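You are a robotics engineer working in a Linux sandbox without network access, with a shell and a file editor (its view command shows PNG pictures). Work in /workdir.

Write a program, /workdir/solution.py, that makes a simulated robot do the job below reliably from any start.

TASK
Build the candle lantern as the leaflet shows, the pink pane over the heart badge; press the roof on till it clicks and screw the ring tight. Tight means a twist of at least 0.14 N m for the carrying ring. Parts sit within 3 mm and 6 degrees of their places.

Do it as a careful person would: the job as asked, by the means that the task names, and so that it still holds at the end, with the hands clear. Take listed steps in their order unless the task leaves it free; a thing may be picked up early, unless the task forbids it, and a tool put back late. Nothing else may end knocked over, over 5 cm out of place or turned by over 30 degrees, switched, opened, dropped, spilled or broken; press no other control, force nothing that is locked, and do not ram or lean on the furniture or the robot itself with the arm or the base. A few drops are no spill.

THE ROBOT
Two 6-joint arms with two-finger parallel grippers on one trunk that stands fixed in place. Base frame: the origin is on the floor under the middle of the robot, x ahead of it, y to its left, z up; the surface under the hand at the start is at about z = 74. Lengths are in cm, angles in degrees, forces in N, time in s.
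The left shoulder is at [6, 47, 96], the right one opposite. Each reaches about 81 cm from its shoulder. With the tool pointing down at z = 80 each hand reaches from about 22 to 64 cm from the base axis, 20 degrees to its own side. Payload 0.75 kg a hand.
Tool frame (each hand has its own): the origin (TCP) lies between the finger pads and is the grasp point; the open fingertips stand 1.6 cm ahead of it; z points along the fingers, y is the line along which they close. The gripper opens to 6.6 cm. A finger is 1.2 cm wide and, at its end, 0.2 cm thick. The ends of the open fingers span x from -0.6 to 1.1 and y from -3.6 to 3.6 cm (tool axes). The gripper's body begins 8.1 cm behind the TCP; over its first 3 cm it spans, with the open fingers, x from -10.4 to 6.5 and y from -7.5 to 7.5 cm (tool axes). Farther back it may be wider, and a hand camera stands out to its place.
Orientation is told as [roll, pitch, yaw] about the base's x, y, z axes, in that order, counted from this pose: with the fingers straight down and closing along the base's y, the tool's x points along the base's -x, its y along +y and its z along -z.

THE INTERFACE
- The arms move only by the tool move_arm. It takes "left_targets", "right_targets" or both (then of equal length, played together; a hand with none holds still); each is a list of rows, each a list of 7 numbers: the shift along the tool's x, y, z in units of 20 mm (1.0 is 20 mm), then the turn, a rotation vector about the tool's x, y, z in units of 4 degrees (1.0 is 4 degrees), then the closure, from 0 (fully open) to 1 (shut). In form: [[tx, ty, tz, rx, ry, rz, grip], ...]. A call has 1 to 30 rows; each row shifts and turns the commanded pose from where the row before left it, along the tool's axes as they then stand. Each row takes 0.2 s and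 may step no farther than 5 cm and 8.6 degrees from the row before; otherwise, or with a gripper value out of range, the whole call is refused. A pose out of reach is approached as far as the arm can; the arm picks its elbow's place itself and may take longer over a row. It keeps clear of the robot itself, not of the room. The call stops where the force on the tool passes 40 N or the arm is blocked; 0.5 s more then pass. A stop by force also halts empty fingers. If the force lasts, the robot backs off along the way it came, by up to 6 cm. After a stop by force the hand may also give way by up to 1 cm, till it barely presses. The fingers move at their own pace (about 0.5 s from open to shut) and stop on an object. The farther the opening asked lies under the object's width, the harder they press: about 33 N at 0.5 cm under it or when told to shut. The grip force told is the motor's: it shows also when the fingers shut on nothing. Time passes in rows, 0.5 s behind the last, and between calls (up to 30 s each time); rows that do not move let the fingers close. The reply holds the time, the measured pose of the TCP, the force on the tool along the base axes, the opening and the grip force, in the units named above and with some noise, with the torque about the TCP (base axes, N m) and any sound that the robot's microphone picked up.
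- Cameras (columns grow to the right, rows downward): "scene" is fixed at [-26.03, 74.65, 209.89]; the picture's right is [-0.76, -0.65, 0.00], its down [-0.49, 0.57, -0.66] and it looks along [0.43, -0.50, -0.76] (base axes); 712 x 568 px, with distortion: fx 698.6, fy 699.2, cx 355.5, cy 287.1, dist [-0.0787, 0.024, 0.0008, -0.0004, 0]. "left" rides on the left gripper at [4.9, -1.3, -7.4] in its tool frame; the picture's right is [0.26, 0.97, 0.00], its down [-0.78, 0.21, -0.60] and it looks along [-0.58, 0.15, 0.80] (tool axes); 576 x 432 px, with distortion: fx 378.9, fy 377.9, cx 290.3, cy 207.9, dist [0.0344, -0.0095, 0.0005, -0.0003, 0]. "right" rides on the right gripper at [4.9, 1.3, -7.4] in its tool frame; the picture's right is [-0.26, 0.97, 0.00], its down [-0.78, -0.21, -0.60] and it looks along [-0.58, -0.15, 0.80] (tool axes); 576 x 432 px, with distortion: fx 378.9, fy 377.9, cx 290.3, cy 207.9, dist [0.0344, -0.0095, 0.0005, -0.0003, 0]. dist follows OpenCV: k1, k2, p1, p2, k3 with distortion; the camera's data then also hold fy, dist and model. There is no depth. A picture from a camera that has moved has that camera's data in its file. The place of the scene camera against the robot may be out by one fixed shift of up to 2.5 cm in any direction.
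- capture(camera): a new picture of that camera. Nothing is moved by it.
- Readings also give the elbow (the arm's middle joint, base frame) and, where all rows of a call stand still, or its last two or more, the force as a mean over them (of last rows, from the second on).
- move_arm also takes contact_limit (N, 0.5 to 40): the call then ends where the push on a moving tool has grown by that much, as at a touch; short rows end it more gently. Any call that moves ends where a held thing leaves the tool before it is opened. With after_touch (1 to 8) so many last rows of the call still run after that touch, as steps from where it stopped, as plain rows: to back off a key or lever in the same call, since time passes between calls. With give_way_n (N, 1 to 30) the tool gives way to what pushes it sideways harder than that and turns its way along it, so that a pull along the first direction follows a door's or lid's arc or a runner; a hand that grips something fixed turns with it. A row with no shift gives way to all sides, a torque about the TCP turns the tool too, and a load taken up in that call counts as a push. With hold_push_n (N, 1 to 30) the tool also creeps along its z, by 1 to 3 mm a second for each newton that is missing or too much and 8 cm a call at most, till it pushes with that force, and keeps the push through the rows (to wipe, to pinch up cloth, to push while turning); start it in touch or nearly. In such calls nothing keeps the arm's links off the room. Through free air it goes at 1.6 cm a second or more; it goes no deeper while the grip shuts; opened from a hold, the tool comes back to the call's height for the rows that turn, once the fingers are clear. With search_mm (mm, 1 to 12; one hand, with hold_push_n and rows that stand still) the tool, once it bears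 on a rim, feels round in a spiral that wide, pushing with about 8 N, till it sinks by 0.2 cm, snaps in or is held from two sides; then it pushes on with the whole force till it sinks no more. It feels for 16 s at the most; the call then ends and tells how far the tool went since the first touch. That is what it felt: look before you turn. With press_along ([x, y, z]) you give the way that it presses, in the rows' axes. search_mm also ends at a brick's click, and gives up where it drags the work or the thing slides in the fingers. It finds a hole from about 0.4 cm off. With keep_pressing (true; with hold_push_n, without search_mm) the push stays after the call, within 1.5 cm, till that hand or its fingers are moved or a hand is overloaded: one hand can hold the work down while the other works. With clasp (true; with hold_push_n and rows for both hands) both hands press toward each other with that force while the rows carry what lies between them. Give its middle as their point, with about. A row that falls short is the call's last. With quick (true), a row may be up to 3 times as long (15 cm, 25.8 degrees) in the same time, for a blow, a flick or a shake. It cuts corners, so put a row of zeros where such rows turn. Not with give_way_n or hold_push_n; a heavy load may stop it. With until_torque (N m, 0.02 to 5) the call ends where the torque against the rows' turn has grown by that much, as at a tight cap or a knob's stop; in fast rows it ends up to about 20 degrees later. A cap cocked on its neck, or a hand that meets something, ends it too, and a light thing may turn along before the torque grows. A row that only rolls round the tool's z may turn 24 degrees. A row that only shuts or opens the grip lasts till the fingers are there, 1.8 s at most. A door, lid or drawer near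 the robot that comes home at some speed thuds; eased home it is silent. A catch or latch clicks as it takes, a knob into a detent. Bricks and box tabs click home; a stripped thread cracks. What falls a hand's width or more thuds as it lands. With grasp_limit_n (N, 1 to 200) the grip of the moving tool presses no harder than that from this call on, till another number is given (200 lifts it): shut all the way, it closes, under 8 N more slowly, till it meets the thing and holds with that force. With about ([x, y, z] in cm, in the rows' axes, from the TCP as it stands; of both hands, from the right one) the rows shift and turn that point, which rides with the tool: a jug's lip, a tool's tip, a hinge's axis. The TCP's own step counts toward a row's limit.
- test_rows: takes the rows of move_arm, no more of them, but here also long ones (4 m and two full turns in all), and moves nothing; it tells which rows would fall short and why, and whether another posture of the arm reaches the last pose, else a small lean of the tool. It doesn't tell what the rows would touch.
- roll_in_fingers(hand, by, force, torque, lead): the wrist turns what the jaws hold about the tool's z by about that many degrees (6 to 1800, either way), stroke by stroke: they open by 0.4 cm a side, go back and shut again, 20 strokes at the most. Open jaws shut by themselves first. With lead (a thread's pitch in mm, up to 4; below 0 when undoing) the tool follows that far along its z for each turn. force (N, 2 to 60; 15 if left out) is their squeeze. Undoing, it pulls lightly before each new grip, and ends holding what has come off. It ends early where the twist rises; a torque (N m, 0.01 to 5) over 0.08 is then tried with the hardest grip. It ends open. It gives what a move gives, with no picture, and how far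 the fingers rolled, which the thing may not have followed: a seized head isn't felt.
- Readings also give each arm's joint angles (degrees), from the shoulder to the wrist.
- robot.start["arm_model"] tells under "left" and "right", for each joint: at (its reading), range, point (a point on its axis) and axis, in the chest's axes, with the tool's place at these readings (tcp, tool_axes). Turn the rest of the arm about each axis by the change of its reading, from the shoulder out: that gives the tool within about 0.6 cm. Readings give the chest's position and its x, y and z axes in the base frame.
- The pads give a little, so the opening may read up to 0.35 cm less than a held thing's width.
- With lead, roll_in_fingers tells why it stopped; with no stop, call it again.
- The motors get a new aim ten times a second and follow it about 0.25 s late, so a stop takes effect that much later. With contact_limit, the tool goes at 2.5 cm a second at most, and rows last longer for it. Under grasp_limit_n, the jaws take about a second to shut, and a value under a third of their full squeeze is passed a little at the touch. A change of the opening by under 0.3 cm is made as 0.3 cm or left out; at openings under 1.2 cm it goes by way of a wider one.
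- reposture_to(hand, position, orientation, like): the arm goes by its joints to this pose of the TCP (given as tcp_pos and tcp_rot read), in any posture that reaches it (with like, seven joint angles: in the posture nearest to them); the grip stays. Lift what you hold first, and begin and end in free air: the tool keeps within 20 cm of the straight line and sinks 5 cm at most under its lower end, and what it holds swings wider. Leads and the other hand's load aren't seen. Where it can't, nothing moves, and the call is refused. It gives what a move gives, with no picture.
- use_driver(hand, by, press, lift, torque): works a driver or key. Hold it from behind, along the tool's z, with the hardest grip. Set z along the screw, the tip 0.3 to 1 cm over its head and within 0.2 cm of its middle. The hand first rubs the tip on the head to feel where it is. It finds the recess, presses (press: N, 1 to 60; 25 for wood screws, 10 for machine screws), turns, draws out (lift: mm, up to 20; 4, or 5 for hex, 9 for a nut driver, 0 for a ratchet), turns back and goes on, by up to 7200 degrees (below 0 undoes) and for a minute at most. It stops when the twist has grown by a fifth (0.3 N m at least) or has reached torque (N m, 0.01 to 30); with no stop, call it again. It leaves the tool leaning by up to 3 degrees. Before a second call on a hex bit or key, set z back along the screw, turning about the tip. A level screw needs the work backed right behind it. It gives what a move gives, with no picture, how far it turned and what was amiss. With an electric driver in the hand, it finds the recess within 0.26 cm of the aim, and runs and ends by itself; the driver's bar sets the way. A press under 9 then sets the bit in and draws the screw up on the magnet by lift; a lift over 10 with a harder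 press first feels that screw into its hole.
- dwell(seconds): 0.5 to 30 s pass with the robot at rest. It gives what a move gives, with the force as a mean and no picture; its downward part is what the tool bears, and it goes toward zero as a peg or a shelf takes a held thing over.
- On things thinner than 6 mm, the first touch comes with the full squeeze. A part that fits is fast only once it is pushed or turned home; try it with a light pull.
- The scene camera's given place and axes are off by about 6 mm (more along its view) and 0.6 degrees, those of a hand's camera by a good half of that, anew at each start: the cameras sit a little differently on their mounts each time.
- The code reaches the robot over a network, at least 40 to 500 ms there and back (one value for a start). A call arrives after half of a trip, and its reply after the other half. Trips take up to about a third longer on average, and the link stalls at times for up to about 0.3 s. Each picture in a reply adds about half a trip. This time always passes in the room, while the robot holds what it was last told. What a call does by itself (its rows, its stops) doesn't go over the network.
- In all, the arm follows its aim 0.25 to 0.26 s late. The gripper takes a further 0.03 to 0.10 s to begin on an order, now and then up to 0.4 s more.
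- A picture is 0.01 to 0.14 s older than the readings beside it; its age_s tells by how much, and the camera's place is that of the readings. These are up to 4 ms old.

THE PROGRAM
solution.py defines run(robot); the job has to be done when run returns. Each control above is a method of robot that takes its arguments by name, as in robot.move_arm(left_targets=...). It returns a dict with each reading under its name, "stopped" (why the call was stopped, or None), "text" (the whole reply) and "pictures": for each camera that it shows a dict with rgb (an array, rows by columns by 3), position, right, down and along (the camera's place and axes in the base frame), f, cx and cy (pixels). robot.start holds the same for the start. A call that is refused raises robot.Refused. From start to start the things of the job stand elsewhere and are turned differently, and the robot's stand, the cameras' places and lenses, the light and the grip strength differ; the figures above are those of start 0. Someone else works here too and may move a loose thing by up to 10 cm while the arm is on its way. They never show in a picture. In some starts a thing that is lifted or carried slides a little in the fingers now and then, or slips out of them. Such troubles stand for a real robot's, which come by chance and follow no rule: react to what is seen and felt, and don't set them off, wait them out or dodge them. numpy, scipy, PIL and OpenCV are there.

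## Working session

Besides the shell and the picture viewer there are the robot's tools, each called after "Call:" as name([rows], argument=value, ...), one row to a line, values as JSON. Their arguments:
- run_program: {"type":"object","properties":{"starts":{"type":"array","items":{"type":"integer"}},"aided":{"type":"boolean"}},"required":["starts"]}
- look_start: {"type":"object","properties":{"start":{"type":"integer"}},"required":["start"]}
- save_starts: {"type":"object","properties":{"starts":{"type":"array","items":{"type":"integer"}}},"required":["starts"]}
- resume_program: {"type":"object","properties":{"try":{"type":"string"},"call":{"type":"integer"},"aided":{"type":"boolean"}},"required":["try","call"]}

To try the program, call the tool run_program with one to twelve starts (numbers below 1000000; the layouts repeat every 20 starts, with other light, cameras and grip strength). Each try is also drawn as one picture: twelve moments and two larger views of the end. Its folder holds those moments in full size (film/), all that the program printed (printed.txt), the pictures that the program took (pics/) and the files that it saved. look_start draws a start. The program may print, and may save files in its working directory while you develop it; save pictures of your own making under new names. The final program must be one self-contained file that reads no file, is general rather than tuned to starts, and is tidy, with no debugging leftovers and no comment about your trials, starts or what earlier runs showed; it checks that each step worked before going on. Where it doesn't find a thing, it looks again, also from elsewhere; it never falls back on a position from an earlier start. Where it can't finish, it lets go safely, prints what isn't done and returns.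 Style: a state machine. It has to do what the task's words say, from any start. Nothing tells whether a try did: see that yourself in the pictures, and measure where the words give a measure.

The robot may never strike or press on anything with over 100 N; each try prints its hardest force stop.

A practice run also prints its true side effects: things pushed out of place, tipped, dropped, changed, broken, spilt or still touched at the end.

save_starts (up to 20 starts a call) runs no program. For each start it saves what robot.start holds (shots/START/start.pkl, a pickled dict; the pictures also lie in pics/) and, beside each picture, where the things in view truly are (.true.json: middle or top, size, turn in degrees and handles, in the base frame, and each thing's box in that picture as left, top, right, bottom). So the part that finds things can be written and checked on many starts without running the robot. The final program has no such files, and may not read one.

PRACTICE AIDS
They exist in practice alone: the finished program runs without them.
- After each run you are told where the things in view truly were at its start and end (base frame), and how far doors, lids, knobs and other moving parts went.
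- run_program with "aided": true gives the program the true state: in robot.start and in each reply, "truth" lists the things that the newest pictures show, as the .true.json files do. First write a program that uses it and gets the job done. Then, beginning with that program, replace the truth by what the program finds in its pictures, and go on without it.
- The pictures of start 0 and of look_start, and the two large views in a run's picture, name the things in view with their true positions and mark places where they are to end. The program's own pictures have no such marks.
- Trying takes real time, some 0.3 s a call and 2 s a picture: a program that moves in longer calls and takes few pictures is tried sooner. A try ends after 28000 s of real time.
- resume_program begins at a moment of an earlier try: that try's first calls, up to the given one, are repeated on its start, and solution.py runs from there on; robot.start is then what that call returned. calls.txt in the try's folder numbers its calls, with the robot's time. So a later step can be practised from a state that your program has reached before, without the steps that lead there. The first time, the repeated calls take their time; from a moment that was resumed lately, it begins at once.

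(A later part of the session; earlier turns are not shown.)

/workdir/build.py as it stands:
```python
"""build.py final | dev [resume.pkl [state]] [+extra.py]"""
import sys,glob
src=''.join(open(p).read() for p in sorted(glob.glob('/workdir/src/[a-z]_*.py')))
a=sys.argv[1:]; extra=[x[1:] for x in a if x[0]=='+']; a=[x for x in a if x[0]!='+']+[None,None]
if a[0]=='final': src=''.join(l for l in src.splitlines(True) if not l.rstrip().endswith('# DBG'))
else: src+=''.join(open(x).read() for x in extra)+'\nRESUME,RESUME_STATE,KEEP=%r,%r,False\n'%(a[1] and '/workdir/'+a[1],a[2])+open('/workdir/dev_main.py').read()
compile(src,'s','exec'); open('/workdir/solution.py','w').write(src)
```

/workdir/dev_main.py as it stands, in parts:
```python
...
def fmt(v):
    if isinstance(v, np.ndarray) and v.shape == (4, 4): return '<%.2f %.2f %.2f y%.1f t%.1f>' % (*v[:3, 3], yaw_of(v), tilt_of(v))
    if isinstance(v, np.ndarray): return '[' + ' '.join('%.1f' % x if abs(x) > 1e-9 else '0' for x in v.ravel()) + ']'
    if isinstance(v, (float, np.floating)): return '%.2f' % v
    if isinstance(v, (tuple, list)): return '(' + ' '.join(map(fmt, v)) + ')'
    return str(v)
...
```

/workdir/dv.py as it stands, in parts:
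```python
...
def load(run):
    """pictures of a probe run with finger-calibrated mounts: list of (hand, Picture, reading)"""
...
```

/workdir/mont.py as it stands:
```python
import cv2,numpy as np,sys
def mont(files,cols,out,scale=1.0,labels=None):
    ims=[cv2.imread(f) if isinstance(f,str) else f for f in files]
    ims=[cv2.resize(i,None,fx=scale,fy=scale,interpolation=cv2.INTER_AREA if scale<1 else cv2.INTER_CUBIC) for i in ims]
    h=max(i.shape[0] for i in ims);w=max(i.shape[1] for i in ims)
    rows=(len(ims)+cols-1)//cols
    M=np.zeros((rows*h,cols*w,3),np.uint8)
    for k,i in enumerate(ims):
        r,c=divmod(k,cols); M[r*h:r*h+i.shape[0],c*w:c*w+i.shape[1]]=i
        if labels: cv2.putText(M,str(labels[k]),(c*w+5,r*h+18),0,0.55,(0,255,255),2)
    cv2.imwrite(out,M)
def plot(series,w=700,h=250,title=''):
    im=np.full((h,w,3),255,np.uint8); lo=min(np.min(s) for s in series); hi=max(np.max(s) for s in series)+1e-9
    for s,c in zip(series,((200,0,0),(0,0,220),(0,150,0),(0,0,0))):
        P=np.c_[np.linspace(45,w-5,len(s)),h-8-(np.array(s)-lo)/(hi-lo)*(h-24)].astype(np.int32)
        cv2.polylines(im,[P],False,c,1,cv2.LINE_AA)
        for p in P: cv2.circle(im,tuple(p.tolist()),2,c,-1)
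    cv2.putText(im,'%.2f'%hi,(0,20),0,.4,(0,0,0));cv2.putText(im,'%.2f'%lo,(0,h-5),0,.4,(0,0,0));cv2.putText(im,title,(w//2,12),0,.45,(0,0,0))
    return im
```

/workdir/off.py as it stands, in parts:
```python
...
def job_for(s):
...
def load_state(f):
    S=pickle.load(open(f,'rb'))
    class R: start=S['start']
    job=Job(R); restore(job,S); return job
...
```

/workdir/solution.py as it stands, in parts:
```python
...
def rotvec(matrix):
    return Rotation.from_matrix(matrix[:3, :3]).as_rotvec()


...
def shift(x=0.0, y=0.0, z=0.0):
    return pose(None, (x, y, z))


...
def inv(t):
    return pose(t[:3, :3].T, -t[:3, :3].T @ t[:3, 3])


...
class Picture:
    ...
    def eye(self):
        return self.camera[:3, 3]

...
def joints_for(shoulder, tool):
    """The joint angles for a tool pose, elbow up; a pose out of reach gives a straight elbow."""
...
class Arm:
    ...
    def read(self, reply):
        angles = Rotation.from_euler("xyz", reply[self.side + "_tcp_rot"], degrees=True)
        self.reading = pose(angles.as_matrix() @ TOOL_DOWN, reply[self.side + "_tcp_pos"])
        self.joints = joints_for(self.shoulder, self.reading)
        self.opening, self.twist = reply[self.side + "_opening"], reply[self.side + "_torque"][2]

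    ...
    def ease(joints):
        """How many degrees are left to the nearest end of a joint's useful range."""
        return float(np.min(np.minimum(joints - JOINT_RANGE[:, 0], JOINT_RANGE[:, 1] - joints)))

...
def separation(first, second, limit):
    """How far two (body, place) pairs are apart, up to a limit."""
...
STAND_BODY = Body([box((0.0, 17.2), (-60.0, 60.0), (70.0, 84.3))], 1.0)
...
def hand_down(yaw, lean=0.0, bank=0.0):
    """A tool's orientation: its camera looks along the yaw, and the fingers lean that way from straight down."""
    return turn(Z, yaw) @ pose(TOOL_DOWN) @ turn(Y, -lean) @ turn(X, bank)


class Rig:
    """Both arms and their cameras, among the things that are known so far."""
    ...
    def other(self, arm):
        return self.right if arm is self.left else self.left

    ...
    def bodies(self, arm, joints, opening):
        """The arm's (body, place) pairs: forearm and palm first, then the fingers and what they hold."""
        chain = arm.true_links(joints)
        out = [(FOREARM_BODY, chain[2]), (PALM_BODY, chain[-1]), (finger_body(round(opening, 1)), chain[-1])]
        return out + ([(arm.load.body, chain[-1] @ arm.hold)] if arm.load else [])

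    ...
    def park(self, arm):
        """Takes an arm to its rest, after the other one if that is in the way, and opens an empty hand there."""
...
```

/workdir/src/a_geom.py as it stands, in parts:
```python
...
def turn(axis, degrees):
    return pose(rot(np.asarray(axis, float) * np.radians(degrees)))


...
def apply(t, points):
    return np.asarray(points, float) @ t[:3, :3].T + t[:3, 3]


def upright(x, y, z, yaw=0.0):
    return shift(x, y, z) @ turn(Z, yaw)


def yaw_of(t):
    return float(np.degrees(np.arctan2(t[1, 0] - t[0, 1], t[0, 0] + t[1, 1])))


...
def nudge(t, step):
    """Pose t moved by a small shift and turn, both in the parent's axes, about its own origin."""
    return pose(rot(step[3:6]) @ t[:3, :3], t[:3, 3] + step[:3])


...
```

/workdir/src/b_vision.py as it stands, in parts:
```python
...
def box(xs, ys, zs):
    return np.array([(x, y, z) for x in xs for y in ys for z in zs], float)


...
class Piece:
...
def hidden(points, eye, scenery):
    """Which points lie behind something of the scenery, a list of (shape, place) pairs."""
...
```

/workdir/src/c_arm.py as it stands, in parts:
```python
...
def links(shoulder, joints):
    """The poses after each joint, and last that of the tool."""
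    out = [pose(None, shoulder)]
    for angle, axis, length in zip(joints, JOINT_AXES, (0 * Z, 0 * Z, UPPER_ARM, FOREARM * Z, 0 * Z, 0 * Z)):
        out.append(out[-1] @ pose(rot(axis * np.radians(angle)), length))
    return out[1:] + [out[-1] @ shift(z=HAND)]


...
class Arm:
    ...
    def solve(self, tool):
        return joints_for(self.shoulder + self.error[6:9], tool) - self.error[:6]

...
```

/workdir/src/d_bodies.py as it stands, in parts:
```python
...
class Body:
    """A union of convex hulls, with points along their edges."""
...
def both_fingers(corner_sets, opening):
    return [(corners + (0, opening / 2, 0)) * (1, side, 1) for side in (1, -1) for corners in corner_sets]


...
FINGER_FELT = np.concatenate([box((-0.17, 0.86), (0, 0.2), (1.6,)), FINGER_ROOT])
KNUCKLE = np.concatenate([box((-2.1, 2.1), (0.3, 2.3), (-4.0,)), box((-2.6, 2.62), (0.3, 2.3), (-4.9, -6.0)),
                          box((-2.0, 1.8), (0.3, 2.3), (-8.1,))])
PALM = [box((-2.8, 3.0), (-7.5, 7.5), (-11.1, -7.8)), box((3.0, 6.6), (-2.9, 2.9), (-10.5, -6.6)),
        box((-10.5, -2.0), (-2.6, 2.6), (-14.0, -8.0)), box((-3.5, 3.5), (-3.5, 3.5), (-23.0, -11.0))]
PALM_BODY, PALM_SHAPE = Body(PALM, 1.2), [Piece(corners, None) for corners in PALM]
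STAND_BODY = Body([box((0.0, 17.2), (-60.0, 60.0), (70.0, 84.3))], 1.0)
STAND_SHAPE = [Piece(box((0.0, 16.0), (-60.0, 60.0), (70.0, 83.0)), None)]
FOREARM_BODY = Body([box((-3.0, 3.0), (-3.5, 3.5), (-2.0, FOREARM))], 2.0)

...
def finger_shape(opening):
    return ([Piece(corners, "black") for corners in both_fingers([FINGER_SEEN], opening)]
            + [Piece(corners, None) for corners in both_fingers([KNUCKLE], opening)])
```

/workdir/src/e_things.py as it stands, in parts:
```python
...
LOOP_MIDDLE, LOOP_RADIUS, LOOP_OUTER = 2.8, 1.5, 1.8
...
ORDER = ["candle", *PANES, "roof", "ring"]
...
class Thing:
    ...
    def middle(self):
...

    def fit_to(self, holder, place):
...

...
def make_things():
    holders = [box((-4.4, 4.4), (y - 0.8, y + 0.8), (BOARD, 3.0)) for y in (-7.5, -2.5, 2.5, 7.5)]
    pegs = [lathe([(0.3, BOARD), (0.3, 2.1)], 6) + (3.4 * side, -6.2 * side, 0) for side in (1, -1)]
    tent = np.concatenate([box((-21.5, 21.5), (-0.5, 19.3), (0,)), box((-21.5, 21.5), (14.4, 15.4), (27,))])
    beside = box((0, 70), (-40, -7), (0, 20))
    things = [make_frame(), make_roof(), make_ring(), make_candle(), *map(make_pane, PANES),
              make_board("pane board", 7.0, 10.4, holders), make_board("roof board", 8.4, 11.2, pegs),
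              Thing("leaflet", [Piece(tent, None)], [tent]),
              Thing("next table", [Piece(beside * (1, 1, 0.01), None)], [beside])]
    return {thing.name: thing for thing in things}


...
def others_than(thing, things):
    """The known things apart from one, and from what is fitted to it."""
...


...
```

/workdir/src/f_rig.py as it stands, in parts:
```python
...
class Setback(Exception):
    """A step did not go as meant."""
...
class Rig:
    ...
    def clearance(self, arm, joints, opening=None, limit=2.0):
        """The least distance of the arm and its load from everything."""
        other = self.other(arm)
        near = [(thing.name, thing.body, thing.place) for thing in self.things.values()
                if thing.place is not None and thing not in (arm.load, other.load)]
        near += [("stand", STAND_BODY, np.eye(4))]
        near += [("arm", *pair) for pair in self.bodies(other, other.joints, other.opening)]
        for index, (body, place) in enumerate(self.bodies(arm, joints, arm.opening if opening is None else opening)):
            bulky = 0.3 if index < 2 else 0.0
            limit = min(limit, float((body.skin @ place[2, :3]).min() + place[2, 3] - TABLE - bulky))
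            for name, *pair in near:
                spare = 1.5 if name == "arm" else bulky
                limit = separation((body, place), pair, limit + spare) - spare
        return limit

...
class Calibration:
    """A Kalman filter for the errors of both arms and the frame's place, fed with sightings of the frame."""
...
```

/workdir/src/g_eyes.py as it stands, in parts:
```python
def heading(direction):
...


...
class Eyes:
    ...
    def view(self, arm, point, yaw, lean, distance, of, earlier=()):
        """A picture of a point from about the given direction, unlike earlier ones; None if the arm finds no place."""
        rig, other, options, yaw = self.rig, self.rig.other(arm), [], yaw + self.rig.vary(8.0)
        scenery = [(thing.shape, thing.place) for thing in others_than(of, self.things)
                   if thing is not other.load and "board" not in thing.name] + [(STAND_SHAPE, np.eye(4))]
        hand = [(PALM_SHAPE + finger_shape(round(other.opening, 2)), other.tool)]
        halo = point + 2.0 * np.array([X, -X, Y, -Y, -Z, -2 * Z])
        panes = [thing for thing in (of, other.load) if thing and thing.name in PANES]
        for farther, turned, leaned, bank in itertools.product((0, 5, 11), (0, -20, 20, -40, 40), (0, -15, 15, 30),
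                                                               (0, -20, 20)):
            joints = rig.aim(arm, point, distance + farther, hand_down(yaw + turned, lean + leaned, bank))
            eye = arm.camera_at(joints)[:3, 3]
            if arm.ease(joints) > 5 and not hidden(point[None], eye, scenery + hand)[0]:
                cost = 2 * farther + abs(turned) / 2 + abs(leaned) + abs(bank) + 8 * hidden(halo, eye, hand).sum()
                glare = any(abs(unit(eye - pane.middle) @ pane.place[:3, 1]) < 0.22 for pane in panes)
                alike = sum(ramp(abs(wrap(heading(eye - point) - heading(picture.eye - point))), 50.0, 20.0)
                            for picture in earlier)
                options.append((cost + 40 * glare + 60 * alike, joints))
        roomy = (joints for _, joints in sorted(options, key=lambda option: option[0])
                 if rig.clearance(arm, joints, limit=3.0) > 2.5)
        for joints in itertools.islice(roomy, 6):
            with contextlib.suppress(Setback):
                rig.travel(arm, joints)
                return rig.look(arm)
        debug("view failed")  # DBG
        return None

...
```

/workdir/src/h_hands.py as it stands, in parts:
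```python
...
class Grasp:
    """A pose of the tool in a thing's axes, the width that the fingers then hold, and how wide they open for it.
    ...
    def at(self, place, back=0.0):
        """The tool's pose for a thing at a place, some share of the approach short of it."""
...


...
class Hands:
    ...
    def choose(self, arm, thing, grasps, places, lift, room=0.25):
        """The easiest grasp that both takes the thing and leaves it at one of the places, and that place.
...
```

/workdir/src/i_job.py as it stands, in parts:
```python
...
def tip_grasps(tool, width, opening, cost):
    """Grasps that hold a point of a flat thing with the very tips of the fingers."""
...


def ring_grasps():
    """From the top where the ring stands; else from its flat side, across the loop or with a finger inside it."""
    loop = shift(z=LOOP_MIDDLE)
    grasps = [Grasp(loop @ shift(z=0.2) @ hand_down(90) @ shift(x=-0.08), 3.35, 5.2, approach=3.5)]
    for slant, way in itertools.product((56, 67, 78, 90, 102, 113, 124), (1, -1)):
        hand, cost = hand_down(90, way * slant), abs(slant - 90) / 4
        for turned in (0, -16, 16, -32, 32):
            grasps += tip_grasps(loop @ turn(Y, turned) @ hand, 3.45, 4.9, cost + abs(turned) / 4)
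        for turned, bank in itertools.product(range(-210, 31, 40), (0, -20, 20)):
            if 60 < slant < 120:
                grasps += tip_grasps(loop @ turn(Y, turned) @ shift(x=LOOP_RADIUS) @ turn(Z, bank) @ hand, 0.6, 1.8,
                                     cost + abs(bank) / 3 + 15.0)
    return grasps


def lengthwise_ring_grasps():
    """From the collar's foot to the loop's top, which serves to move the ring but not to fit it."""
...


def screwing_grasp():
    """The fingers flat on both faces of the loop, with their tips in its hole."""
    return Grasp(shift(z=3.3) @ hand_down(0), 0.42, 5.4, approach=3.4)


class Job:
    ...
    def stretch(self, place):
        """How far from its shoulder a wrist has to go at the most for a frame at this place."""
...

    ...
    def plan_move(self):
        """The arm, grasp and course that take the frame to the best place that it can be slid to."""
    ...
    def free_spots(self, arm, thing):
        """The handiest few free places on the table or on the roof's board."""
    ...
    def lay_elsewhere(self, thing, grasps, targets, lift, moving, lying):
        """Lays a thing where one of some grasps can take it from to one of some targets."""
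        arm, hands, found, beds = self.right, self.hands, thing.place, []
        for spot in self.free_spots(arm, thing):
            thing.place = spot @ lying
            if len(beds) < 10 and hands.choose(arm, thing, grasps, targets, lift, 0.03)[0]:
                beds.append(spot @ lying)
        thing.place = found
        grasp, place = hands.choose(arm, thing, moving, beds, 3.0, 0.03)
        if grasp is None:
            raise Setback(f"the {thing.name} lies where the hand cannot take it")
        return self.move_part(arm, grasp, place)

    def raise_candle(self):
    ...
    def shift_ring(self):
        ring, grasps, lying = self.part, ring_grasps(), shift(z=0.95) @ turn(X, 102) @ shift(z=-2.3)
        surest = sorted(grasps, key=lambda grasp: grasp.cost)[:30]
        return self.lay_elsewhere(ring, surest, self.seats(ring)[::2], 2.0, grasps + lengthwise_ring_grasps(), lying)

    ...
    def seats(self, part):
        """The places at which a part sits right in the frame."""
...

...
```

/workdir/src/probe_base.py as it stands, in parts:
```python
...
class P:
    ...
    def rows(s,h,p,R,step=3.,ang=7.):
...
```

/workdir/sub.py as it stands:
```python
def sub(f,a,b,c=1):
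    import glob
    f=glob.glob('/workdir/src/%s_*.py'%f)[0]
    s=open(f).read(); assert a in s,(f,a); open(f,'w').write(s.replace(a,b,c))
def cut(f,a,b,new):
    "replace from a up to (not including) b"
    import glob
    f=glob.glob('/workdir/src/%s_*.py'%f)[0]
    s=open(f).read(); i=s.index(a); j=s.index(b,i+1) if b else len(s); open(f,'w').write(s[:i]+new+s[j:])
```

```bash
cd /workdir && cat > probe5.py <<'E'


def run(robot):
    import re,pickle
    rig=Rig(robot,{}); arm=rig.right; rig.park(rig.left); rig.park(arm); out=[]; rng=np.random.default_rng(1); other=[]
    def test(G):
        cur=arm.command; rows=[]
        for g in G:
            st=inv(cur)@g; cur=g
            rows.append([*(st[:3,3]/2).tolist(),*(np.degrees(rotvec(st))/4).tolist(),0.])
        t=robot.test_rows(right_targets=rows)['text']
        m=re.search(r"row (\d+): the arm would meet the robot",t)
        if not m: other.append(t[:200])
        return int(m[1])-1 if m else None
    n=0
    while n<260:
        ori=hand_down(rng.uniform(-180,180),rng.uniform(-45,60),rng.uniform(-30,30)); y=rng.uniform(-36,-5); z=rng.uniform(75,77) if n%3 else rng.uniform(77,86)
        xs=np.linspace(34,10,28); G=[shift(x,y,z)@ori for x in xs]
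        J=[joints_for(arm.shoulder,g) for g in G]
        ok=[arm.ease(j)>3 for j in J]
        ch=[rig.bodies(arm,j,6.6) for j in J]
        hit=next((k for k,c in enumerate(ch) if min(separation(b,(STAND_BODY,np.eye(4)),1.) for b in c)<-.9),None)
        if hit is None or hit<6 or not all(ok[hit-6:hit+1]): continue
        n+=1
        G=G[hit-6:]; xs=xs[hit-6:]
        k=test(G)
        if not k: continue
        xf=np.linspace(xs[k-1],xs[k],14); F=[shift(x,y,z)@ori for x in xf]
        k=test([G[0]]+F)
        if k: out.append(F[k-1])
    pickle.dump((out,arm.shoulder,other),open('b.pkl','wb')); print(len(out),len(other))
E
python - <<'E'
import glob
src=''.join(open(p).read() for p in sorted(glob.glob('/workdir/src/[a-z]_*.py')))
src=''.join(l for l in src.splitlines(True) if not l.rstrip().endswith('# DBG'))
open('/workdir/solution.py','w').write(src+open('/workdir/probe5.py').read())
E
```

```text
(no output)
```

Call:
run_program(starts=[8])

```text
start 8: the program ran to its end; ended at 45 s after 499 calls; force stops 0; side effects: none; picture: runs/033_start8/film.png
truly, at the start (base frame, cm): lantern frame middle [38.9, -0.8, 79.9], turned -31.0 degrees; cream lantern candle middle [28.8, -9.2, 75.9], turned -174.0 degrees; pink pane middle [43.7, 20.6, 80.3], turned -73.0 degrees; yellow pane middle [34.1, 17.7, 80.3], turned -73.0 degrees; blue pane middle [48.5, 22.0, 80.3], turned -73.0 degrees; green pane middle [38.9, 19.1, 80.3], turned -73.0 degrees; lantern roof middle [41.8, -20.7, 78.3], turned -52.0 degrees; carrying ring middle [20.0, -24.9, 75.0], turned -173.0 degrees; pane board middle [41.3, 19.8, 75.5], turned -73.0 degrees; roof board middle [32.1, -23.4, 75.0], turned -79.0 degrees; lantern leaflet middle [68.3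, -3.8, 87.3], turned -98.0 degrees
truly, at the end (base frame, cm): lantern frame middle [38.9, -0.8, 79.9], turned -31.0 degrees; cream lantern candle middle [28.8, -9.2, 75.9], turned -174.0 degrees; pink pane middle [43.7, 20.6, 80.3], turned -73.0 degrees; yellow pane middle [34.1, 17.7, 80.3], turned -73.0 degrees; blue pane middle [48.5, 22.0, 80.3], turned -73.0 degrees; green pane middle [38.9, 19.1, 80.3], turned -73.0 degrees; lantern roof middle [41.8, -20.7, 78.3], turned -52.0 degrees; carrying ring middle [20.0, -24.9, 75.0], turned -173.0 degrees; roof board middle [32.1, -23.4, 75.0], turned -79.0 degrees; pane board middle [41.3, 19.8, 75.5], turned -73.0 degrees
222 38
```

```bash
cd /workdir && python build.py dev && cat > p3.py <<'E'
exec(open('off.py').read())
out,sh,other=pickle.load(open('runs/033_start8/b.pkl','rb'))
import collections
print(collections.Counter(re.sub(r'[\d.]+','#',t)[:110] for t in other).most_common(4))
names=['rail','cam','mount','wrist','finger','knuckle','forearm']
B=[Body([c],.3) for c in PALM]+[Body(both_fingers([FINGER_FELT],6.6),.3),Body(both_fingers([KNUCKLE],6.6),.3)]
SL=Body([box((0,17.2),(-60,60),(80.3,84.3))],.3); FULL=Body([box((0,17.2),(-60,60),(70,84.3))],.3)
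res=[]
for T in out:
    ch=links(sh,joints_for(sh,T)); row=[]
    for S in (SL,FULL):
        d=[separation((b,T),(S,np.eye(4)),4.) for b in B]+[separation((FOREARM_BODY,ch[2]),(S,np.eye(4)),4.)]
        row+= [int(np.argmin(d)),min(d)]
    res.append(row)
res=np.array(res)
for col in (0,2):
  print()
  for k,n in enumerate(names):
    v=res[res[:,col]==k,col+1]
    if len(v): print(n,len(v),np.percentile(v,[0,10,25,50,75,90,100]))
E
python p3.py
```

```text
[('every row is in reach', 15), ('right hand would fall short: row #, #, #, #, #, #, #, #, #, #, #, #, #, #, #, #, #, #, #, #, #, #, #, #, #, #,', 4), ('right hand would fall short: row #, #, #, #, #, #, #, #, #, #, #, #, #, #, #, #, #, #, #, #, #, #, #, #, #, # ', 4), ('right hand would fall short: row #, #, #, #, #, #, #, #, #, #, #, #, #, #, #, #, # (row #: joint # at its end ', 3)]

rail 67 [-1.58 -1.23 -1.04 -0.73 -0.39 -0.17  0.12]
cam 46 [-2.   -1.89 -1.7  -1.33 -0.7  -0.18  0.6 ]
mount 21 [-2.   -1.83 -1.51 -1.07 -0.42 -0.24  0.06]
wrist 1 [-1.75 -1.75 -1.75 -1.75 -1.75 -1.75 -1.75]
finger 60 [-1.33 -0.63 -0.31  0.06  0.24  0.82  1.52]
knuckle 27 [-0.76 -0.39 -0.08  0.08  0.18  0.26  0.63]

rail 63 [-1.91 -1.21 -1.01 -0.73 -0.39 -0.18  0.03]
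cam 44 [-2.58 -2.28 -1.79 -1.42 -1.15 -0.57  0.21]
mount 21 [-3.07 -1.83 -1.51 -1.07 -0.52 -0.29 -0.1 ]
finger 70 [-1.33 -0.69 -0.43 -0.18 -0.03  0.01  0.15]
knuckle 24 [-0.76 -0.44 -0.13  0.03  0.15  0.24  0.27]
```

```bash
cd /workdir && cp -r src old/src_ctx7 && cat > e1.py <<'E'
from sub import *
sub('d','''STAND_BODY = Body([box((0.0, 17.2), (-60.0, 60.0), (70.0, 84.3))], 1.0)
STAND_SHAPE = [Piece(box((0.0, 16.0), (-60.0, 60.0), (70.0, 83.0)), None)]
''','''STAND = box((0.0, 17.2), (-60.0, 60.0), (70.0, 84.3))
STAND_BODY, STAND_SHAPE = Body([STAND], 1.0), [Piece(STAND + (0.3, 0.0, 0.0), None)]
''')
sub('f','''        for index, (body, place) in enumerate(self.bodies(arm, joints, arm.opening if opening is None else opening)):
            bulky = 0.3 if index < 2 else 0.0
''','''        bodies = self.bodies(arm, joints, arm.opening if opening is None else opening)
        told = links(arm.shoulder, joints + arm.bias)[-1]  # the robot guards its stand by the poses that it is told
        for body, _ in bodies[1:3]:
            limit = separation((body, told), (STAND_BODY, np.eye(4)), limit + 0.25) - 0.25
        for index, (body, place) in enumerate(bodies):
            bulky = 0.3 if index < 2 else 0.0
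''')
sub('g','''                   if thing is not other.load and "board" not in thing.name] + [(STAND_SHAPE, np.eye(4))]
        hand = [(PALM_SHAPE + finger_shape(round(other.opening, 2)), other.tool)]
''','''                   if thing is not other.load and "board" not in thing.name]
        robot = [(PALM_SHAPE + finger_shape(round(other.opening, 2)), other.tool), (STAND_SHAPE, np.eye(4))]
''')
sub('g','scenery + hand)[0]','scenery + robot)[0]')
sub('g','hidden(halo, eye, hand).sum()','hidden(halo, eye, robot).sum()')
E
python e1.py && cat > t20.py <<'E'
"planner test: t20.py kind n seed"
exec(open('off.py').read())
class Planned(Exception): pass
def ready(s,rng,upto):
    job=job_for(s); th=job.things
    job.eyes.table_edge=max(17.,min(apply(t.place,t.body.skin)[:,0].min() for n,t in th.items() if t.place is not None)-3); th['next table'].place=shift(job.eyes.table_edge,-50,74)
    for a in job.rig.arms: a.error=rng.normal(size=12)*Calibration.SPREAD*.8; a.opening=6.6
    f=job.frame; f.place=upright(*f.middle[:2],74,yaw_of(f.place))
    for n in ('roof board','pane board'): th[n].place=upright(*th[n].place[:2,3],74,yaw_of(th[n].place))
    if s not in SITES:
        plan=job.plan_move() if job.stretch(f.place)>57 else None
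        SITES[s]=plan[2][-1] if plan else f.place
    f.place=SITES[s]
    for n in ORDER[:ORDER.index(upto)]:
        th[n].fit_to(f,job.seats(th[n])[0]); th[n].done=True
    def move_part(arm,grasp,place): raise Planned(('move',grasp.width))
    job.move_part=move_part
    return job
try: SITES=pickle.load(open('sites.pkl','rb'))
except Exception: SITES={}
def drop(job,t,lying,rng,area):
    b=job.things['roof board']
    for _ in range(500):
        T=upright(rng.uniform(*area[:2]),rng.uniform(*area[2:]),74,rng.uniform(0,360))@lying
        on=(np.abs(apply(inv(b.place),apply(T,t.body.skin))[:,:2])<(8.4,11.2)).all(1)
        if on.all(): T=shift(z=1.2)@T
        P=apply(T,t.body.skin)
        if P[:,0].min()<job.eyes.table_edge+.3: continue
        if all(separation((t.body,shift(z=.15)@T),(o.body,o.place),1.)>0 for o in others_than(t,job.things)): return T
def plan_ring(job):
    r=job.things['ring']; g,_=job.hands.choose(job.right,r,ring_grasps(),job.seats(r),1.8,.03)
    if g: return ('direct',g.width)
    try: job.shift_ring()
    except Planned as p: return p.args[0]
    except Setback: return ('FAIL',0)
def plan_candle(job):
    job.eyes.find_wick=lambda a,c:None
    try: job.raise_candle()
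    except Planned as p: return p.args[0]
    except Setback: return ('FAIL',0)
if __name__=='__main__':
  import collections
  kind,n,seed=sys.argv[1],int(sys.argv[2]),int(sys.argv[3]); rng=np.random.default_rng(seed); cnt=collections.Counter(); t0=time.time()
  for k in range(n):
    s=8 if kind=='8' else k%20
    name='candle' if kind=='candle' else 'ring'
    job=ready(s,rng,name); t=job.things[name]
    if kind=='8':
        base=load_state('runs/032_start148/state_390.pkl').things['ring'].place
        t.place=nudge(base,rng.normal(size=6)*[.25,.2,.1,.03,.03,.03]); job.things['roof board'].place=nudge(job.things['roof board'].place,rng.normal(size=6)*[.15,.15,0,0,0,.01])
    else:
        lying=shift(z=0.95)@turn(X,102)@shift(z=-2.3) if name=='ring' else shift(z=1.9)@turn(Y,90)@shift(z=-2.9)
        t.place=drop(job,t,lying,rng,(19,58,-44,-6))
    mid=t.middle; P=t.place; t1=time.time()
    res=plan_ring(job) if name=='ring' else plan_candle(job)
    cnt[res]+=1
    if res[0]=='FAIL':
        near=min((separation((t.body,P),(o.body,o.place),9.),o.name) for o in others_than(t,job.things) if 'board' not in o.name)
        print('FAIL',s,mid,'axis %.0f'%heading(P[:3,2]),'near %.1f %s'%near,'%.0fs'%(time.time()-t1),flush=True)
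  print(dict(cnt),'%.0fs'%(time.time()-t0)); pickle.dump(SITES,open('sites.pkl','wb'))
E
(python t20.py 8 16 0 > o0.txt 2>&1 & python t20.py ring 60 0 > o1.txt 2>&1; wait); cat o0.txt o1.txt
```

```text
FAIL 8 [ 20.2  -24.56  74.92] axis 97 near 9.0 blue pane 3s
FAIL 8 [ 20.02 -24.73  75.03] axis 96 near 9.0 blue pane 3s
FAIL 8 [ 20.31 -24.8   75.17] axis 97 near 9.0 blue pane 3s
{('FAIL', 0): 3, ('move', 4.45): 13} 48s
FAIL 5 [34.44 -9.45 74.96] axis 112 near 0.1 frame 5s
FAIL 5 [32.29 -9.09 74.96] axis 166 near 0.9 frame 5s
{('direct', 3.45): 51, ('FAIL', 0): 2, ('direct', 0.6): 6, ('move', 0.6): 1} 77s
```

```bash
cd /workdir && cat > p3.py <<'E'
__name__='x'
exec(open('t20.py').read())
rng=np.random.default_rng(0)
job=ready(8,rng,'ring'); t=job.things['ring']; t.place=load_state('runs/032_start148/state_390.pkl').things['ring'].place
print(fmt(t.place),t.middle,t.place[:3,:3],fmt(job.things['roof board'].place))
arm=job.right
def why(j,opening):
    out=[]
    bodies=job.rig.bodies(arm,j,opening); told=links(arm.shoulder,j)[-1]
    near=[(n,x.body,x.place) for n,x in job.things.items() if x.place is not None]+[('stand',STAND_BODY,np.eye(4))]
    for k,b in enumerate(bodies):
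        out+=[(separation(b,(x,P),2.)-(.3 if k<2 else 0),k,n) for n,x,P in near]+[((b[0].skin@b[1][2,:3]).min()+b[1][2,3]-74,k,'table')]
        if k: out+=[(separation((b[0],told),(STAND_BODY,np.eye(4)),2.)-.25,k,'told')]
    return ' '.join('%.2f:%d%s'%o for o in sorted(out)[:3])
for g in lengthwise_ring_grasps():
  for tw in t.twins:
    T=g.at(t.place@tw)
    if T[2,2]>-.3: continue
    j=arm.solve(T); print('%.2f'%g.dip,'z',T[:3,2].round(2),'x',T[:3,0].round(1),'ease %.0f'%arm.ease(j),why(j,g.opening))
E
python p3.py
```

```text
<20.26 -26.82 74.94 y157.3 t87.0> [ 19.99 -24.58  75.06] [[-0.87 -0.49 -0.12]
 [-0.08 -0.11  0.99]
 [-0.49  0.87  0.05]] <32.10 -23.40 74.00 y-79.0 t0.0>
0.30 z [ 0.85  0.13 -0.5 ] x [0.5 0.  0.9] ease 21 -7.34:1told -7.20:1stand -6.89:2told
0.55 z [ 0.85  0.13 -0.5 ] x [0.5 0.  0.9] ease 21 -7.19:1stand -7.17:1told -6.86:2told
0.30 z [ 0.85  0.13 -0.5 ] x [-0.5 -0.  -0.9] ease 3 -7.42:1stand -7.21:1told -6.53:2told
0.55 z [ 0.85  0.13 -0.5 ] x [-0.5 -0.  -0.9] ease 3 -7.23:1stand -7.05:1told -6.35:2told
0.30 z [ 0.69  0.12 -0.71] x [0.7 0.  0.7] ease 17 -7.36:1stand -7.34:1told -5.86:2told
0.55 z [ 0.69  0.12 -0.71] x [0.7 0.  0.7] ease 17 -7.39:1stand -7.22:1told -5.70:2told
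0.30 z [ 0.69  0.12 -0.71] x [-0.7 -0.  -0.7] ease -7 -7.45:1stand -7.32:1told -5.44:2told
0.55 z [ 0.69  0.12 -0.71] x [-0.7 -0.  -0.7] ease -7 -7.40:1stand -7.34:1told -5.27:2told
0.30 z [ 0.49  0.11 -0.87] x [0.9 0.1 0.5] ease 17 -6.88:1stand -6.41:1told -4.80:2told
0.55 z [ 0.49  0.11 -0.87] x [0.9 0.1 0.5] ease 17 -6.71:1stand -6.16:1told -4.58:2told
0.30 z [ 0.49  0.11 -0.87] x [-0.9 -0.1 -0.5] ease 8 -5.95:1stand -5.89:1told -4.32:2told
0.55 z [ 0.49  0.11 -0.87] x [-0.9 -0.1 -0.5] ease 9 -5.70:1stand -5.64:1told -4.27:2told
0.30 z [ 0.25  0.08 -0.97] x [1.  0.1 0.3] ease 3 -3.74:2told -3.47:1stand -3.39:1told
0.55 z [ 0.25  0.08 -0.97] x [1.  0.1 0.3] ease 4 -3.75:2told -3.22:1stand -3.14:1told
0.30 z [ 0.25  0.08 -0.97] x [-1.  -0.1 -0.3] ease 3 -3.69:1stand -3.63:1told -3.31:2told
0.55 z [ 0.25  0.08 -0.97] x [-1.  -0.1 -0.3] ease 4 -3.44:1stand -3.38:1told -3.26:2told
0.30 z [-0.01  0.05 -1.  ] x [ 1.   0.1 -0. ] ease 11 -2.83:2told -0.71:1told -0.68:2stand
0.55 z [-0.01  0.05 -1.  ] x [ 1.   0.1 -0. ] ease 12 -2.83:2told -0.68:2stand -0.46:1told
0.30 z [-0.01  0.05 -1.  ] x [-1.  -0.1  0. ] ease 11 -2.23:2told -1.82:1stand -1.70:1told
0.55 z [-0.01  0.05 -1.  ] x [-1.  -0.1  0. ] ease 12 -2.24:2told -1.57:1stand -1.48:1told
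0.30 z [-0.27  0.02 -0.96] x [ 1.   0.1 -0.3] ease 15 -1.35:2told 0.09:2roof board 0.15:1told
0.55 z [-0.27  0.02 -0.96] x [ 1.   0.1 -0.3] ease 16 -1.35:2told 0.21:2roof board 0.35:1told
0.30 z [-0.27  0.02 -0.96] x [-1.  -0.1  0.3] ease 28 -0.94:1told -0.79:2told -0.66:1stand
0.55 z [-0.27  0.02 -0.96] x [-1.  -0.1  0.3] ease 28 -0.79:2told -0.70:1told -0.42:1stand
0.30 z [-0.51 -0.02 -0.86] x [ 0.9  0.1 -0.5] ease 8 -0.84:2told 0.07:2roof board 0.37:2table
0.55 z [-0.51 -0.02 -0.86] x [ 0.9  0.1 -0.5] ease 8 -0.84:2told 0.18:2roof board 0.55:2ring
0.30 z [-0.51 -0.02 -0.86] x [-0.9 -0.1  0.5] ease 38 -0.88:2told 0.05:2roof board 0.26:1told
0.55 z [-0.51 -0.02 -0.86] x [-0.9 -0.1  0.5] ease 39 -0.88:2told 0.16:2roof board 0.28:1told
```

```bash
cd /workdir && cat > p3.py <<'E'
exec(open('off.py').read())
E=[];D=[]
for r in sorted(glob.glob('runs/02[67]_*')+glob.glob('runs/032_*')):
    fs=sorted(glob.glob(r+'/state_*.pkl'),key=lambda f:int(f.split('_')[-1][:-4])); S=pickle.load(open(fs[-3],'rb'))
    e=S['right']['error']; E.append((S['left']['error'],e)); sh=S['right']['shoulder']
    T=shift(20,-25,76)@hand_down(180,25); j=joints_for(sh+e[6:9],T)-e[:6]; D.append(links(sh,j)[-1][:3,3]-T[:3,3])
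E=np.array(E);D=np.array(D); print(E[:,1].std(0),E[:,1].mean(0)); print(D.mean(0),D.std(0),np.sort(D[:,0])); pickle.dump(E,open('errs.pkl','wb'))
E
python p3.py
```

```text
[0.48 0.14 0.22 1.71 0.97 2.44 0.09 0.17 0.12 0.15 0.23 0.02] [-0.04  0.01 -0.23  0.44  0.23 -0.3   0.05 -0.01 -0.03  0.08 -0.04 -0.  ]
[-0.08 -0.17 -0.04] [0.25 0.32 0.25] [-0.65 -0.57 -0.39 -0.31 -0.31 -0.3  -0.28 -0.28 -0.26 -0.25 -0.24 -0.21 -0.2  -0.19 -0.18 -0.17 -0.17 -0.16 -0.13 -0.1  -0.09 -0.07  0.04  0.06  0.1   0.13  0.16  0.18
  0.23  0.24  0.24  0.26  0.27  0.28  0.29  0.32]
```

```bash
cd /workdir && sed -i 's/for a in job.rig.arms: a.error=rng.normal(size=12)\*Calibration.SPREAD\*.8; a.opening=6.6/for a,e in zip(job.rig.arms,ERRS[rng.integers(len(ERRS))]): a.error=e; a.opening=6.6/; s/^class Planned/ERRS=pickle.load(open("errs.pkl","rb"))\nclass Planned/' t20.py && cat > p3.py <<'E'
__name__='x'
exec(open('t20.py').read())
job=load_state('runs/032_start148/state_390.pkl'); t=job.things['ring']
arm=job.right
def why(j,opening):
    out=[]
    bodies=job.rig.bodies(arm,j,opening); told=links(arm.shoulder,j+arm.bias)[-1]
    near=[(n,x.body,x.place) for n,x in job.things.items() if x.place is not None]+[('stand',STAND_BODY,np.eye(4))]
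    for k,b in enumerate(bodies):
        out+=[(separation(b,(x,P),2.)-(.3 if k<2 else 0),k,n) for n,x,P in near]+[((b[0].skin@b[1][2,:3]).min()+b[1][2,3]-74,k,'table')]
        if k: out+=[(separation((b[0],told),(STAND_BODY,np.eye(4)),2.)-.25,k,'told')]
    return ' '.join('%.2f:%d%s'%o for o in sorted(out)[:3])
print(fmt(job.things['roof board'].place),arm.bias)
for g in lengthwise_ring_grasps():
  for tw in t.twins:
    T=g.at(t.place@tw)
    if T[2,2]>-.3 or T[0,2]>0: continue
    j=arm.solve(T); print('%.2f'%g.dip,'z',T[:3,2].round(2),'x',T[:3,0].round(1),'ease %.0f'%arm.ease(j),why(j,g.opening))
E
python p3.py; python t20.py 8 30 0
```

```text
<32.06 -23.11 74.06 y101.2 t0.2> [-0.07  0.14  0.38 -0.18 -0.97 -0.3 ]
0.30 z [-0.01  0.05 -1.  ] x [ 1.   0.1 -0. ] ease 8 -0.81:1told -0.68:2stand -0.62:2told
0.55 z [-0.01  0.05 -1.  ] x [ 1.   0.1 -0. ] ease 9 -0.68:2stand -0.62:2told -0.57:1told
0.30 z [-0.01  0.05 -1.  ] x [-1.  -0.1  0. ] ease 9 -2.18:1told -1.82:1stand -0.07:2stand
0.55 z [-0.01  0.05 -1.  ] x [-1.  -0.1  0. ] ease 9 -1.93:1told -1.57:1stand -0.07:2stand
0.30 z [-0.27  0.02 -0.96] x [ 1.   0.1 -0.3] ease 18 0.10:2roof board 0.27:1told 0.43:2table
0.55 z [-0.27  0.02 -0.96] x [ 1.   0.1 -0.3] ease 19 0.22:2roof board 0.52:1told 0.54:2ring
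0.30 z [-0.27  0.02 -0.96] x [-1.  -0.1  0.3] ease 25 -1.09:1told -0.66:1stand 0.08:2roof board
0.55 z [-0.27  0.02 -0.96] x [-1.  -0.1  0.3] ease 25 -0.88:1told -0.42:1stand 0.22:2roof board
0.30 z [-0.51 -0.02 -0.86] x [ 0.9  0.1 -0.5] ease 11 0.06:2roof board 0.37:2table 0.55:2ring
0.55 z [-0.51 -0.02 -0.86] x [ 0.9  0.1 -0.5] ease 11 0.19:2roof board 0.55:2ring 0.62:2table
0.30 z [-0.51 -0.02 -0.86] x [-0.9 -0.1  0.5] ease 38 0.06:2roof board 0.39:2table 0.52:1told
0.55 z [-0.51 -0.02 -0.86] x [-0.9 -0.1  0.5] ease 38 0.17:2roof board 0.55:2ring 0.56:1told
FAIL 8 [ 20.27 -24.61  75.  ] axis 96 near 9.0 blue pane 3s
FAIL 8 [ 20.08 -24.67  74.79] axis 97 near 9.0 blue pane 3s
FAIL 8 [ 20.33 -24.6   74.94] axis 95 near 9.0 blue pane 3s
FAIL 8 [ 20.15 -24.47  74.7 ] axis 97 near 9.0 blue pane 3s
FAIL 8 [ 20.52 -24.66  75.07] axis 96 near 9.0 blue pane 3s
{('move', 4.45): 25, ('FAIL', 0): 5} 88s
```

```bash
cd /workdir && cat > p3.py <<'E'
exec(open('off.py').read())
job=load_state('runs/032_start128/state_367.pkl'); t=job.things['ring']
for n,x in job.things.items(): print(n,fmt(x.place))
print(job.eyes.table_edge,[fmt(s) for s in job.free_spots(job.right,t)[::12]], job.left.joints, job.right.joints)
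E
python p3.py; grep -E " all |inspect" runs/032_start128/dbg.txt | cut -c1-700 | head -20
```

```text
frame <28.96 1.83 74.00 y-17.3 t0.0>
roof <28.96 1.83 85.05 y162.7 t0.0>
ring <19.86 -27.03 74.97 y155.9 t87.0>
candle <28.96 1.83 75.60 y72.7 t0.0>
pink pane <27.75 -2.04 75.60 y162.7 t0.0>
yellow pane <32.83 0.62 75.60 y72.7 t0.0>
blue pane <30.17 5.70 75.60 y162.7 t0.0>
green pane <25.10 3.04 75.60 y-107.3 t0.0>
pane board <40.76 20.05 73.90 y106.0 t0.6>
roof board <31.69 -23.33 74.08 y100.6 t0.6>
leaflet <57.90 -1.90 74.00 y-100.0 t0.0>
next table <17.50 -51.00 74.00 y0.0 t0.0>
17.5 ['<38.50 -24.00 75.20 y0.0 t0.0>', '<46.50 -44.00 74.00 y0.0 t0.0>', '<32.50 -20.00 75.20 y0.0 t0.0>'] [-21.35 -19.08  95.74  -1.48  98.86   0.62] [  32.66   -0.45  138.36   19.33   47.06 -117.65]
20 44s all ((frame <38.46 -0.37 74.00 y58.7 t0.0>) (roof <41.15 -20.40 75.10 y37.9 t0.2>) (ring <19.83 -26.58 75.26 y152.7 t82.7>) (candle <27.88 -6.05 75.87 y5.7 t88.2>) (pink p <43.22 20.85 75.24 y106.6 t0.0>) (yellow <33.64 18.01 75.28 y106.3 t0.0>) (blue p <48.02 22.28 75.19 y106.6 t0.0>) (green  <38.43 19.43 75.28 y106.4 t0.0>) (pane b <40.77 20.23 74.01 y106.5 t0.3>) (roof b <31.50 -23.22 73.97 y101.2 t0.1>) (leafle <58.40 -1.90 74.00 y-100.0 t0.0>) (next t <17.50 -50.00 74.00 y0.0 t0.0>)) 17.50
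38 104s all ((frame <38.40 -0.51 74.00 y58.6 t0.0>) (roof <41.07 -20.53 75.17 y37.6 t1.0>) (ring <19.52 -27.00 74.82 y151.9 t82.0>) (candle <27.84 -6.17 76.00 y6.6 t90.8>) (pink p <43.21 20.70 75.27 y106.7 t0.0>) (yellow <33.64 17.92 75.12 y106.0 t0.0>) (blue p <47.99 22.11 75.24 y106.8 t0.0>) (green  <38.46 19.32 75.25 y105.9 t0.0>) (pane b <40.84 20.14 73.81 y106.3 t0.2>) (roof b <31.31 -23.30 73.99 y100.9 t0.2>) (leafle <57.90 -1.90 74.00 y-100.0 t0.0>) (next t <17.50 -51.00 74.00 y0.0 t0.0>)) 17.50
68 188s inspect candle 2 (0.95 249 <27.99 -6.21 75.99 y3.5 t89.7>)
94 250s inspect candle 2 (0.99 263 <46.48 -40.69 76.29 y0.8 t90.3>)
116 303s inspect candle 2 (0.80 183 <46.67 -43.93 74.37 y-0.1 t0.7>)
155 389s inspect pink pane 2 (0.99 178 <43.21 20.81 75.16 y106.3 t0.0>)
195 493s inspect yellow pane 2 (0.96 203 <33.56 17.91 75.26 y106.7 t0.0>)
234 587s inspect blue pane 2 (0.99 199 <47.96 22.23 75.14 y106.2 t0.0>)
271 679s inspect green pane 2 (0.96 206 <38.34 19.37 75.32 y106.6 t0.0>)
312 774s inspect roof 2 (0.93 403 <41.37 -20.41 75.37 y37.7 t0.8>)
352 868s inspect ring 2 None
367 911s inspect ring 2 (0.59 126 <19.86 -27.03 74.97 y155.9 t87.0>)
386 971s inspect ring 2 None
392 988s inspect ring 2 None
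398 1004s inspect ring 2 None
404 1020s inspect ring 2 None
414 1045s inspect ring 2 None
421 1064s inspect ring 2 (0.57 132 <19.99 -26.97 75.05 y156.1 t88.3>)
446 1137s inspect ring 2 (0.53 113 <19.98 -26.89 74.90 y154.6 t88.8>)
473 1215s inspect ring 2 (0.55 120 <19.83 -26.88 74.80 y154.9 t86.3>)
```

```bash
cd /workdir && cat > e1.py <<'E'
from sub import *
cut('i','def ring_grasps():','def screwing_grasp','''def rim_grasps(slants):
    """Across the ring's loop; a slant of 90 degrees is square to its flat side."""
    return [grasp for slant, way, turned in itertools.product(slants, (1, -1), (0, -16, 16, -32, 32))
            for grasp in tip_grasps(shift(z=LOOP_MIDDLE) @ turn(Y, turned) @ hand_down(90, way * slant), 3.45, 4.9,
                                    (abs(slant - 90) + abs(turned)) / 4)]


def pinch_grasps(slants, step):
    """With one finger inside the ring's loop."""
    return [grasp for slant, way, turned, bank in itertools.product(slants, (1, -1), range(-210, 31, step), (0, -20, 20))
            for grasp in tip_grasps(shift(z=LOOP_MIDDLE) @ turn(Y, turned) @ shift(x=LOOP_RADIUS) @ turn(Z, bank)
                                    @ hand_down(90, way * slant), 0.6, 1.8, abs(slant - 90) / 4 + abs(bank) / 3 + 15)]


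def lengthwise_grasps():
    """From the foot of the ring's collar to the top of its loop."""
    return [grasp for roll, yaw, aside in itertools.product(range(-75, 76, 15), (0, 180), (0.0, -0.25, 0.25))
            for grasp in tip_grasps(shift(z=(LOOP_MIDDLE + LOOP_OUTER) / 2) @ turn(Z, roll) @ turn(X, -90)
                                    @ hand_down(yaw) @ shift(x=aside), 4.45, 5.8, 10 + abs(roll) / 4 + 20 * abs(aside))]


def ring_grasps():
    """From the top where the ring stands, else from its flat side."""
    from_top = Grasp(shift(z=LOOP_MIDDLE + 0.2) @ hand_down(90) @ shift(x=-0.08), 3.35, 5.2, approach=3.5)
    return [from_top] + rim_grasps(range(57, 124, 11)) + pinch_grasps(range(68, 113, 11), 40)


def moving_ring_grasps():
    return rim_grasps(range(35, 146, 11)) + pinch_grasps(range(42, 139, 16), 20) + lengthwise_grasps()


''')
sub('i','2.0, grasps + lengthwise_ring_grasps(), lying)','2.0, moving_ring_grasps(), lying)')
sub('i','''        ring, grasps, lying = self.part, ring_grasps(), shift(z=0.95) @ turn(X, 102) @ shift(z=-2.3)
        surest = sorted(grasps, key''','''        ring, lying = self.part, shift(z=0.95) @ turn(X, 102) @ shift(z=-2.3)
        surest = sorted(ring_grasps(), key''')
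sub('i','''        grasp, place = hands.choose(arm, thing, moving, beds, 3.0, 0.03)
        if grasp is None:
            raise Setback(f"the {thing.name} lies where the hand cannot take it")
        return self.move_part(arm, grasp, place)
''','''        for room in (0.03, -0.1):
            grasp, place = hands.choose(arm, thing, moving, beds, 3.0, room)
            if grasp:
                return self.move_part(arm, grasp, place)
        raise Setback(f"the {thing.name} lies where the hand cannot take it")
''')
E
python e1.py && (python t20.py 8 30 0 > o0.txt 2>&1 & python t20.py ring 120 1 > o1.txt 2>&1; wait); cat o0.txt o1.txt
```

```text
{('move', 4.45): 30} 139s
{('direct', 3.45): 109, ('move', 3.45): 4, ('direct', 0.6): 7} 145s
```

```bash
cd /workdir && for r in runs/02[4-9]_* runs/03[0-2]_*; do grep -H -B2 "held thing left" $r/dbg.txt 2>/dev/null | sed 's/runs.//; s/.dbg.txt//' | cut -c1-130; done; ls runs | wc -l; grep -l "held thing left" runs/*/dbg.txt | wc -l;  grep -h "slipped" runs/*/dbg.txt | cut -d' ' -f3- | sort | uniq -c
```

```text
026_start64-316 673s closed 0.68 0.60
026_start64-316 673s took [0.3 -0.7 -1.1 -0.4 0.2 -0.2]
026_start64:317 675s REPLY move_arm stopped in row 6 (right hand): the held thing left the tool; the commanded pose is now the mea
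026_start64:317 675s SETBACK the right arm was stopped: stopped in row 6 (right hand): the held thing left the tool; the commanded
026_start75-105 256s lifted 1.37
026_start75-105 256s == STATE fit_candle
026_start75:106 259s REPLY move_arm stopped in row 7 (right hand): the held thing left the tool; the commanded pose is now the mea
026_start75:106 259s SETBACK the right arm was stopped: stopped in row 7 (right hand): the held thing left the tool; the commanded
027_start91-374 856s closed 3.36 3.45
027_start91-374 856s took [0.8 0.3 1.8 0.2 -0.1 -0.1]
027_start91:375 858s REPLY move_arm stopped in row 7 (right hand): the held thing left the tool; the commanded pose is now the mea
027_start91:375 858s SETBACK the right arm was stopped: stopped in row 7 (right hand): the held thing left the tool; the commanded
032_start118-117 291s took [0.3 -0.4 0.5 0.0 -0.0 -0.1]
032_start118-118 294s lifted -0.82
032_start118:119 296s REPLY move_arm stopped in row 5 (right hand): the held thing left the tool; the commanded pose is now the me
032_start148-83 202s closed 3.63 3.80
032_start148-83 202s took [0.3 0.5 0.0 0.2 -0.2 0.1]
032_start148:84 205s REPLY move_arm stopped in row 6 (right hand): the held thing left the tool; the commanded pose is now the mea
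--
032_start148-418 964s closed 4.52 4.45
032_start148-418 964s took [-0.1 0.9 2.9 0.3 0.0 0.1]
032_start148:419 966s REPLY move_arm stopped in row 7 (right hand): the held thing left the tool; the commanded pose is now the me
116
10
      2 SETBACK the candle has slipped out of the fingers
      1 SETBACK the ring has slipped out of the fingers
```

```bash
cd /workdir && sed -i 's/t.place=drop(job,t,lying,rng,(19,58,-44,-6))/t.place=drop(job,t,lying,rng,eval(sys.argv[4]) if len(sys.argv)>4 else (19,58,-44,-6))\n        if t.place is None: continue/' t20.py && (python t20.py ring 60 2 "(19,62,-8,6)" > o0.txt 2>&1 & python t20.py candle 100 1 "(19,62,-46,2)" > o1.txt 2>&1; wait); cat o0.txt o1.txt
```

```text
FAIL 4 [41.02  4.48 74.96] axis -171 near 0.7 frame 6s
FAIL 10 [38.66  4.59 74.96] axis -149 near 1.1 frame 7s
FAIL 13 [43.7   0.6  74.96] axis 92 near 0.9 frame 3s
FAIL 15 [58.1   5.51 74.96] axis -69 near 0.7 leaflet 1s
FAIL 17 [57.89  4.15 74.96] axis -164 near 9.0 blue pane 1s
FAIL 19 [24.07  5.59 74.96] axis -110 near -0.0 frame 8s
FAIL 1 [45.97  1.73 74.96] axis -129 near 0.6 frame 6s
FAIL 2 [60.35  1.94 74.96] axis 176 near 9.0 blue pane 1s
FAIL 4 [40.25  4.79 74.96] axis 175 near 0.7 frame 5s
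FAIL 6 [54.66  5.52 74.96] axis -85 near 9.0 blue pane 1s
FAIL 10 [39.92  4.48 74.96] axis -2 near 1.5 frame 4s
FAIL 13 [44.71  5.89 74.96] axis -103 near 1.7 frame 4s
FAIL 1 [44.99  4.86 74.96] axis -119 near 1.2 frame 4s
FAIL 3 [38.52  2.05 74.96] axis 109 near 0.4 frame 5s
FAIL 4 [39.99  5.35 74.96] axis -170 near 0.9 frame 6s
FAIL 15 [56.84  4.89 74.96] axis 2 near 1.2 leaflet 1s
{('direct', 0.6): 9, ('move', 0.6): 5, ('FAIL', 0): 16, ('direct', 3.45): 18, ('move', 3.45): 12} 113s
FAIL 13 [44.68 -1.93 75.9 ] axis -112 near 1.5 frame 2s
FAIL 1 [45.02 -4.63 75.9 ] axis -96 near 1.0 frame 2s
FAIL 6 [60.16 -0.18 75.9 ] axis -73 near 9.0 blue pane 1s
FAIL 12 [38.93 -3.57 75.9 ] axis 114 near 1.1 frame 2s
FAIL 16 [ 48.77 -38.14  75.9 ] axis 9 near 0.4 roof 1s
FAIL 18 [ 26.17 -32.69  75.9 ] axis -162 near 2.5 roof 3s
FAIL 4 [ 32.08 -37.63  75.9 ] axis 175 near 0.3 ring 2s
FAIL 8 [53.93  0.99 75.9 ] axis 71 near 2.5 leaflet 1s
FAIL 11 [ 60.36 -15.01  75.9 ] axis 100 near 0.0 roof 1s
FAIL 13 [43.18 -4.27 75.9 ] axis 71 near 0.6 frame 2s
FAIL 18 [57.17 -2.51 75.9 ] axis -35 near 1.4 leaflet 2s
FAIL 8 [54.52 -1.09 75.9 ] axis -35 near 0.8 leaflet 1s
FAIL 15 [54.71 -3.08 75.9 ] axis 98 near 3.3 leaflet 2s
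FAIL 17 [ 28.41 -29.15  75.9 ] axis 138 near 7.2 roof 2s
FAIL 18 [41.55 -4.92 75.9 ] axis 156 near 3.3 pink pane 3s
FAIL 2 [53.34 -3.22 75.9 ] axis -8 near 9.0 blue pane 1s
FAIL 5 [54.23 -1.24 75.9 ] axis 58 near 9.0 blue pane 2s
FAIL 7 [54.96 -1.21 75.9 ] axis 161 near 5.5 leaflet 1s
FAIL 18 [ 60.77 -11.82  75.9 ] axis -46 near 1.3 leaflet 2s
{('move', 3.8): 81, ('FAIL', 0): 19} 102s
```

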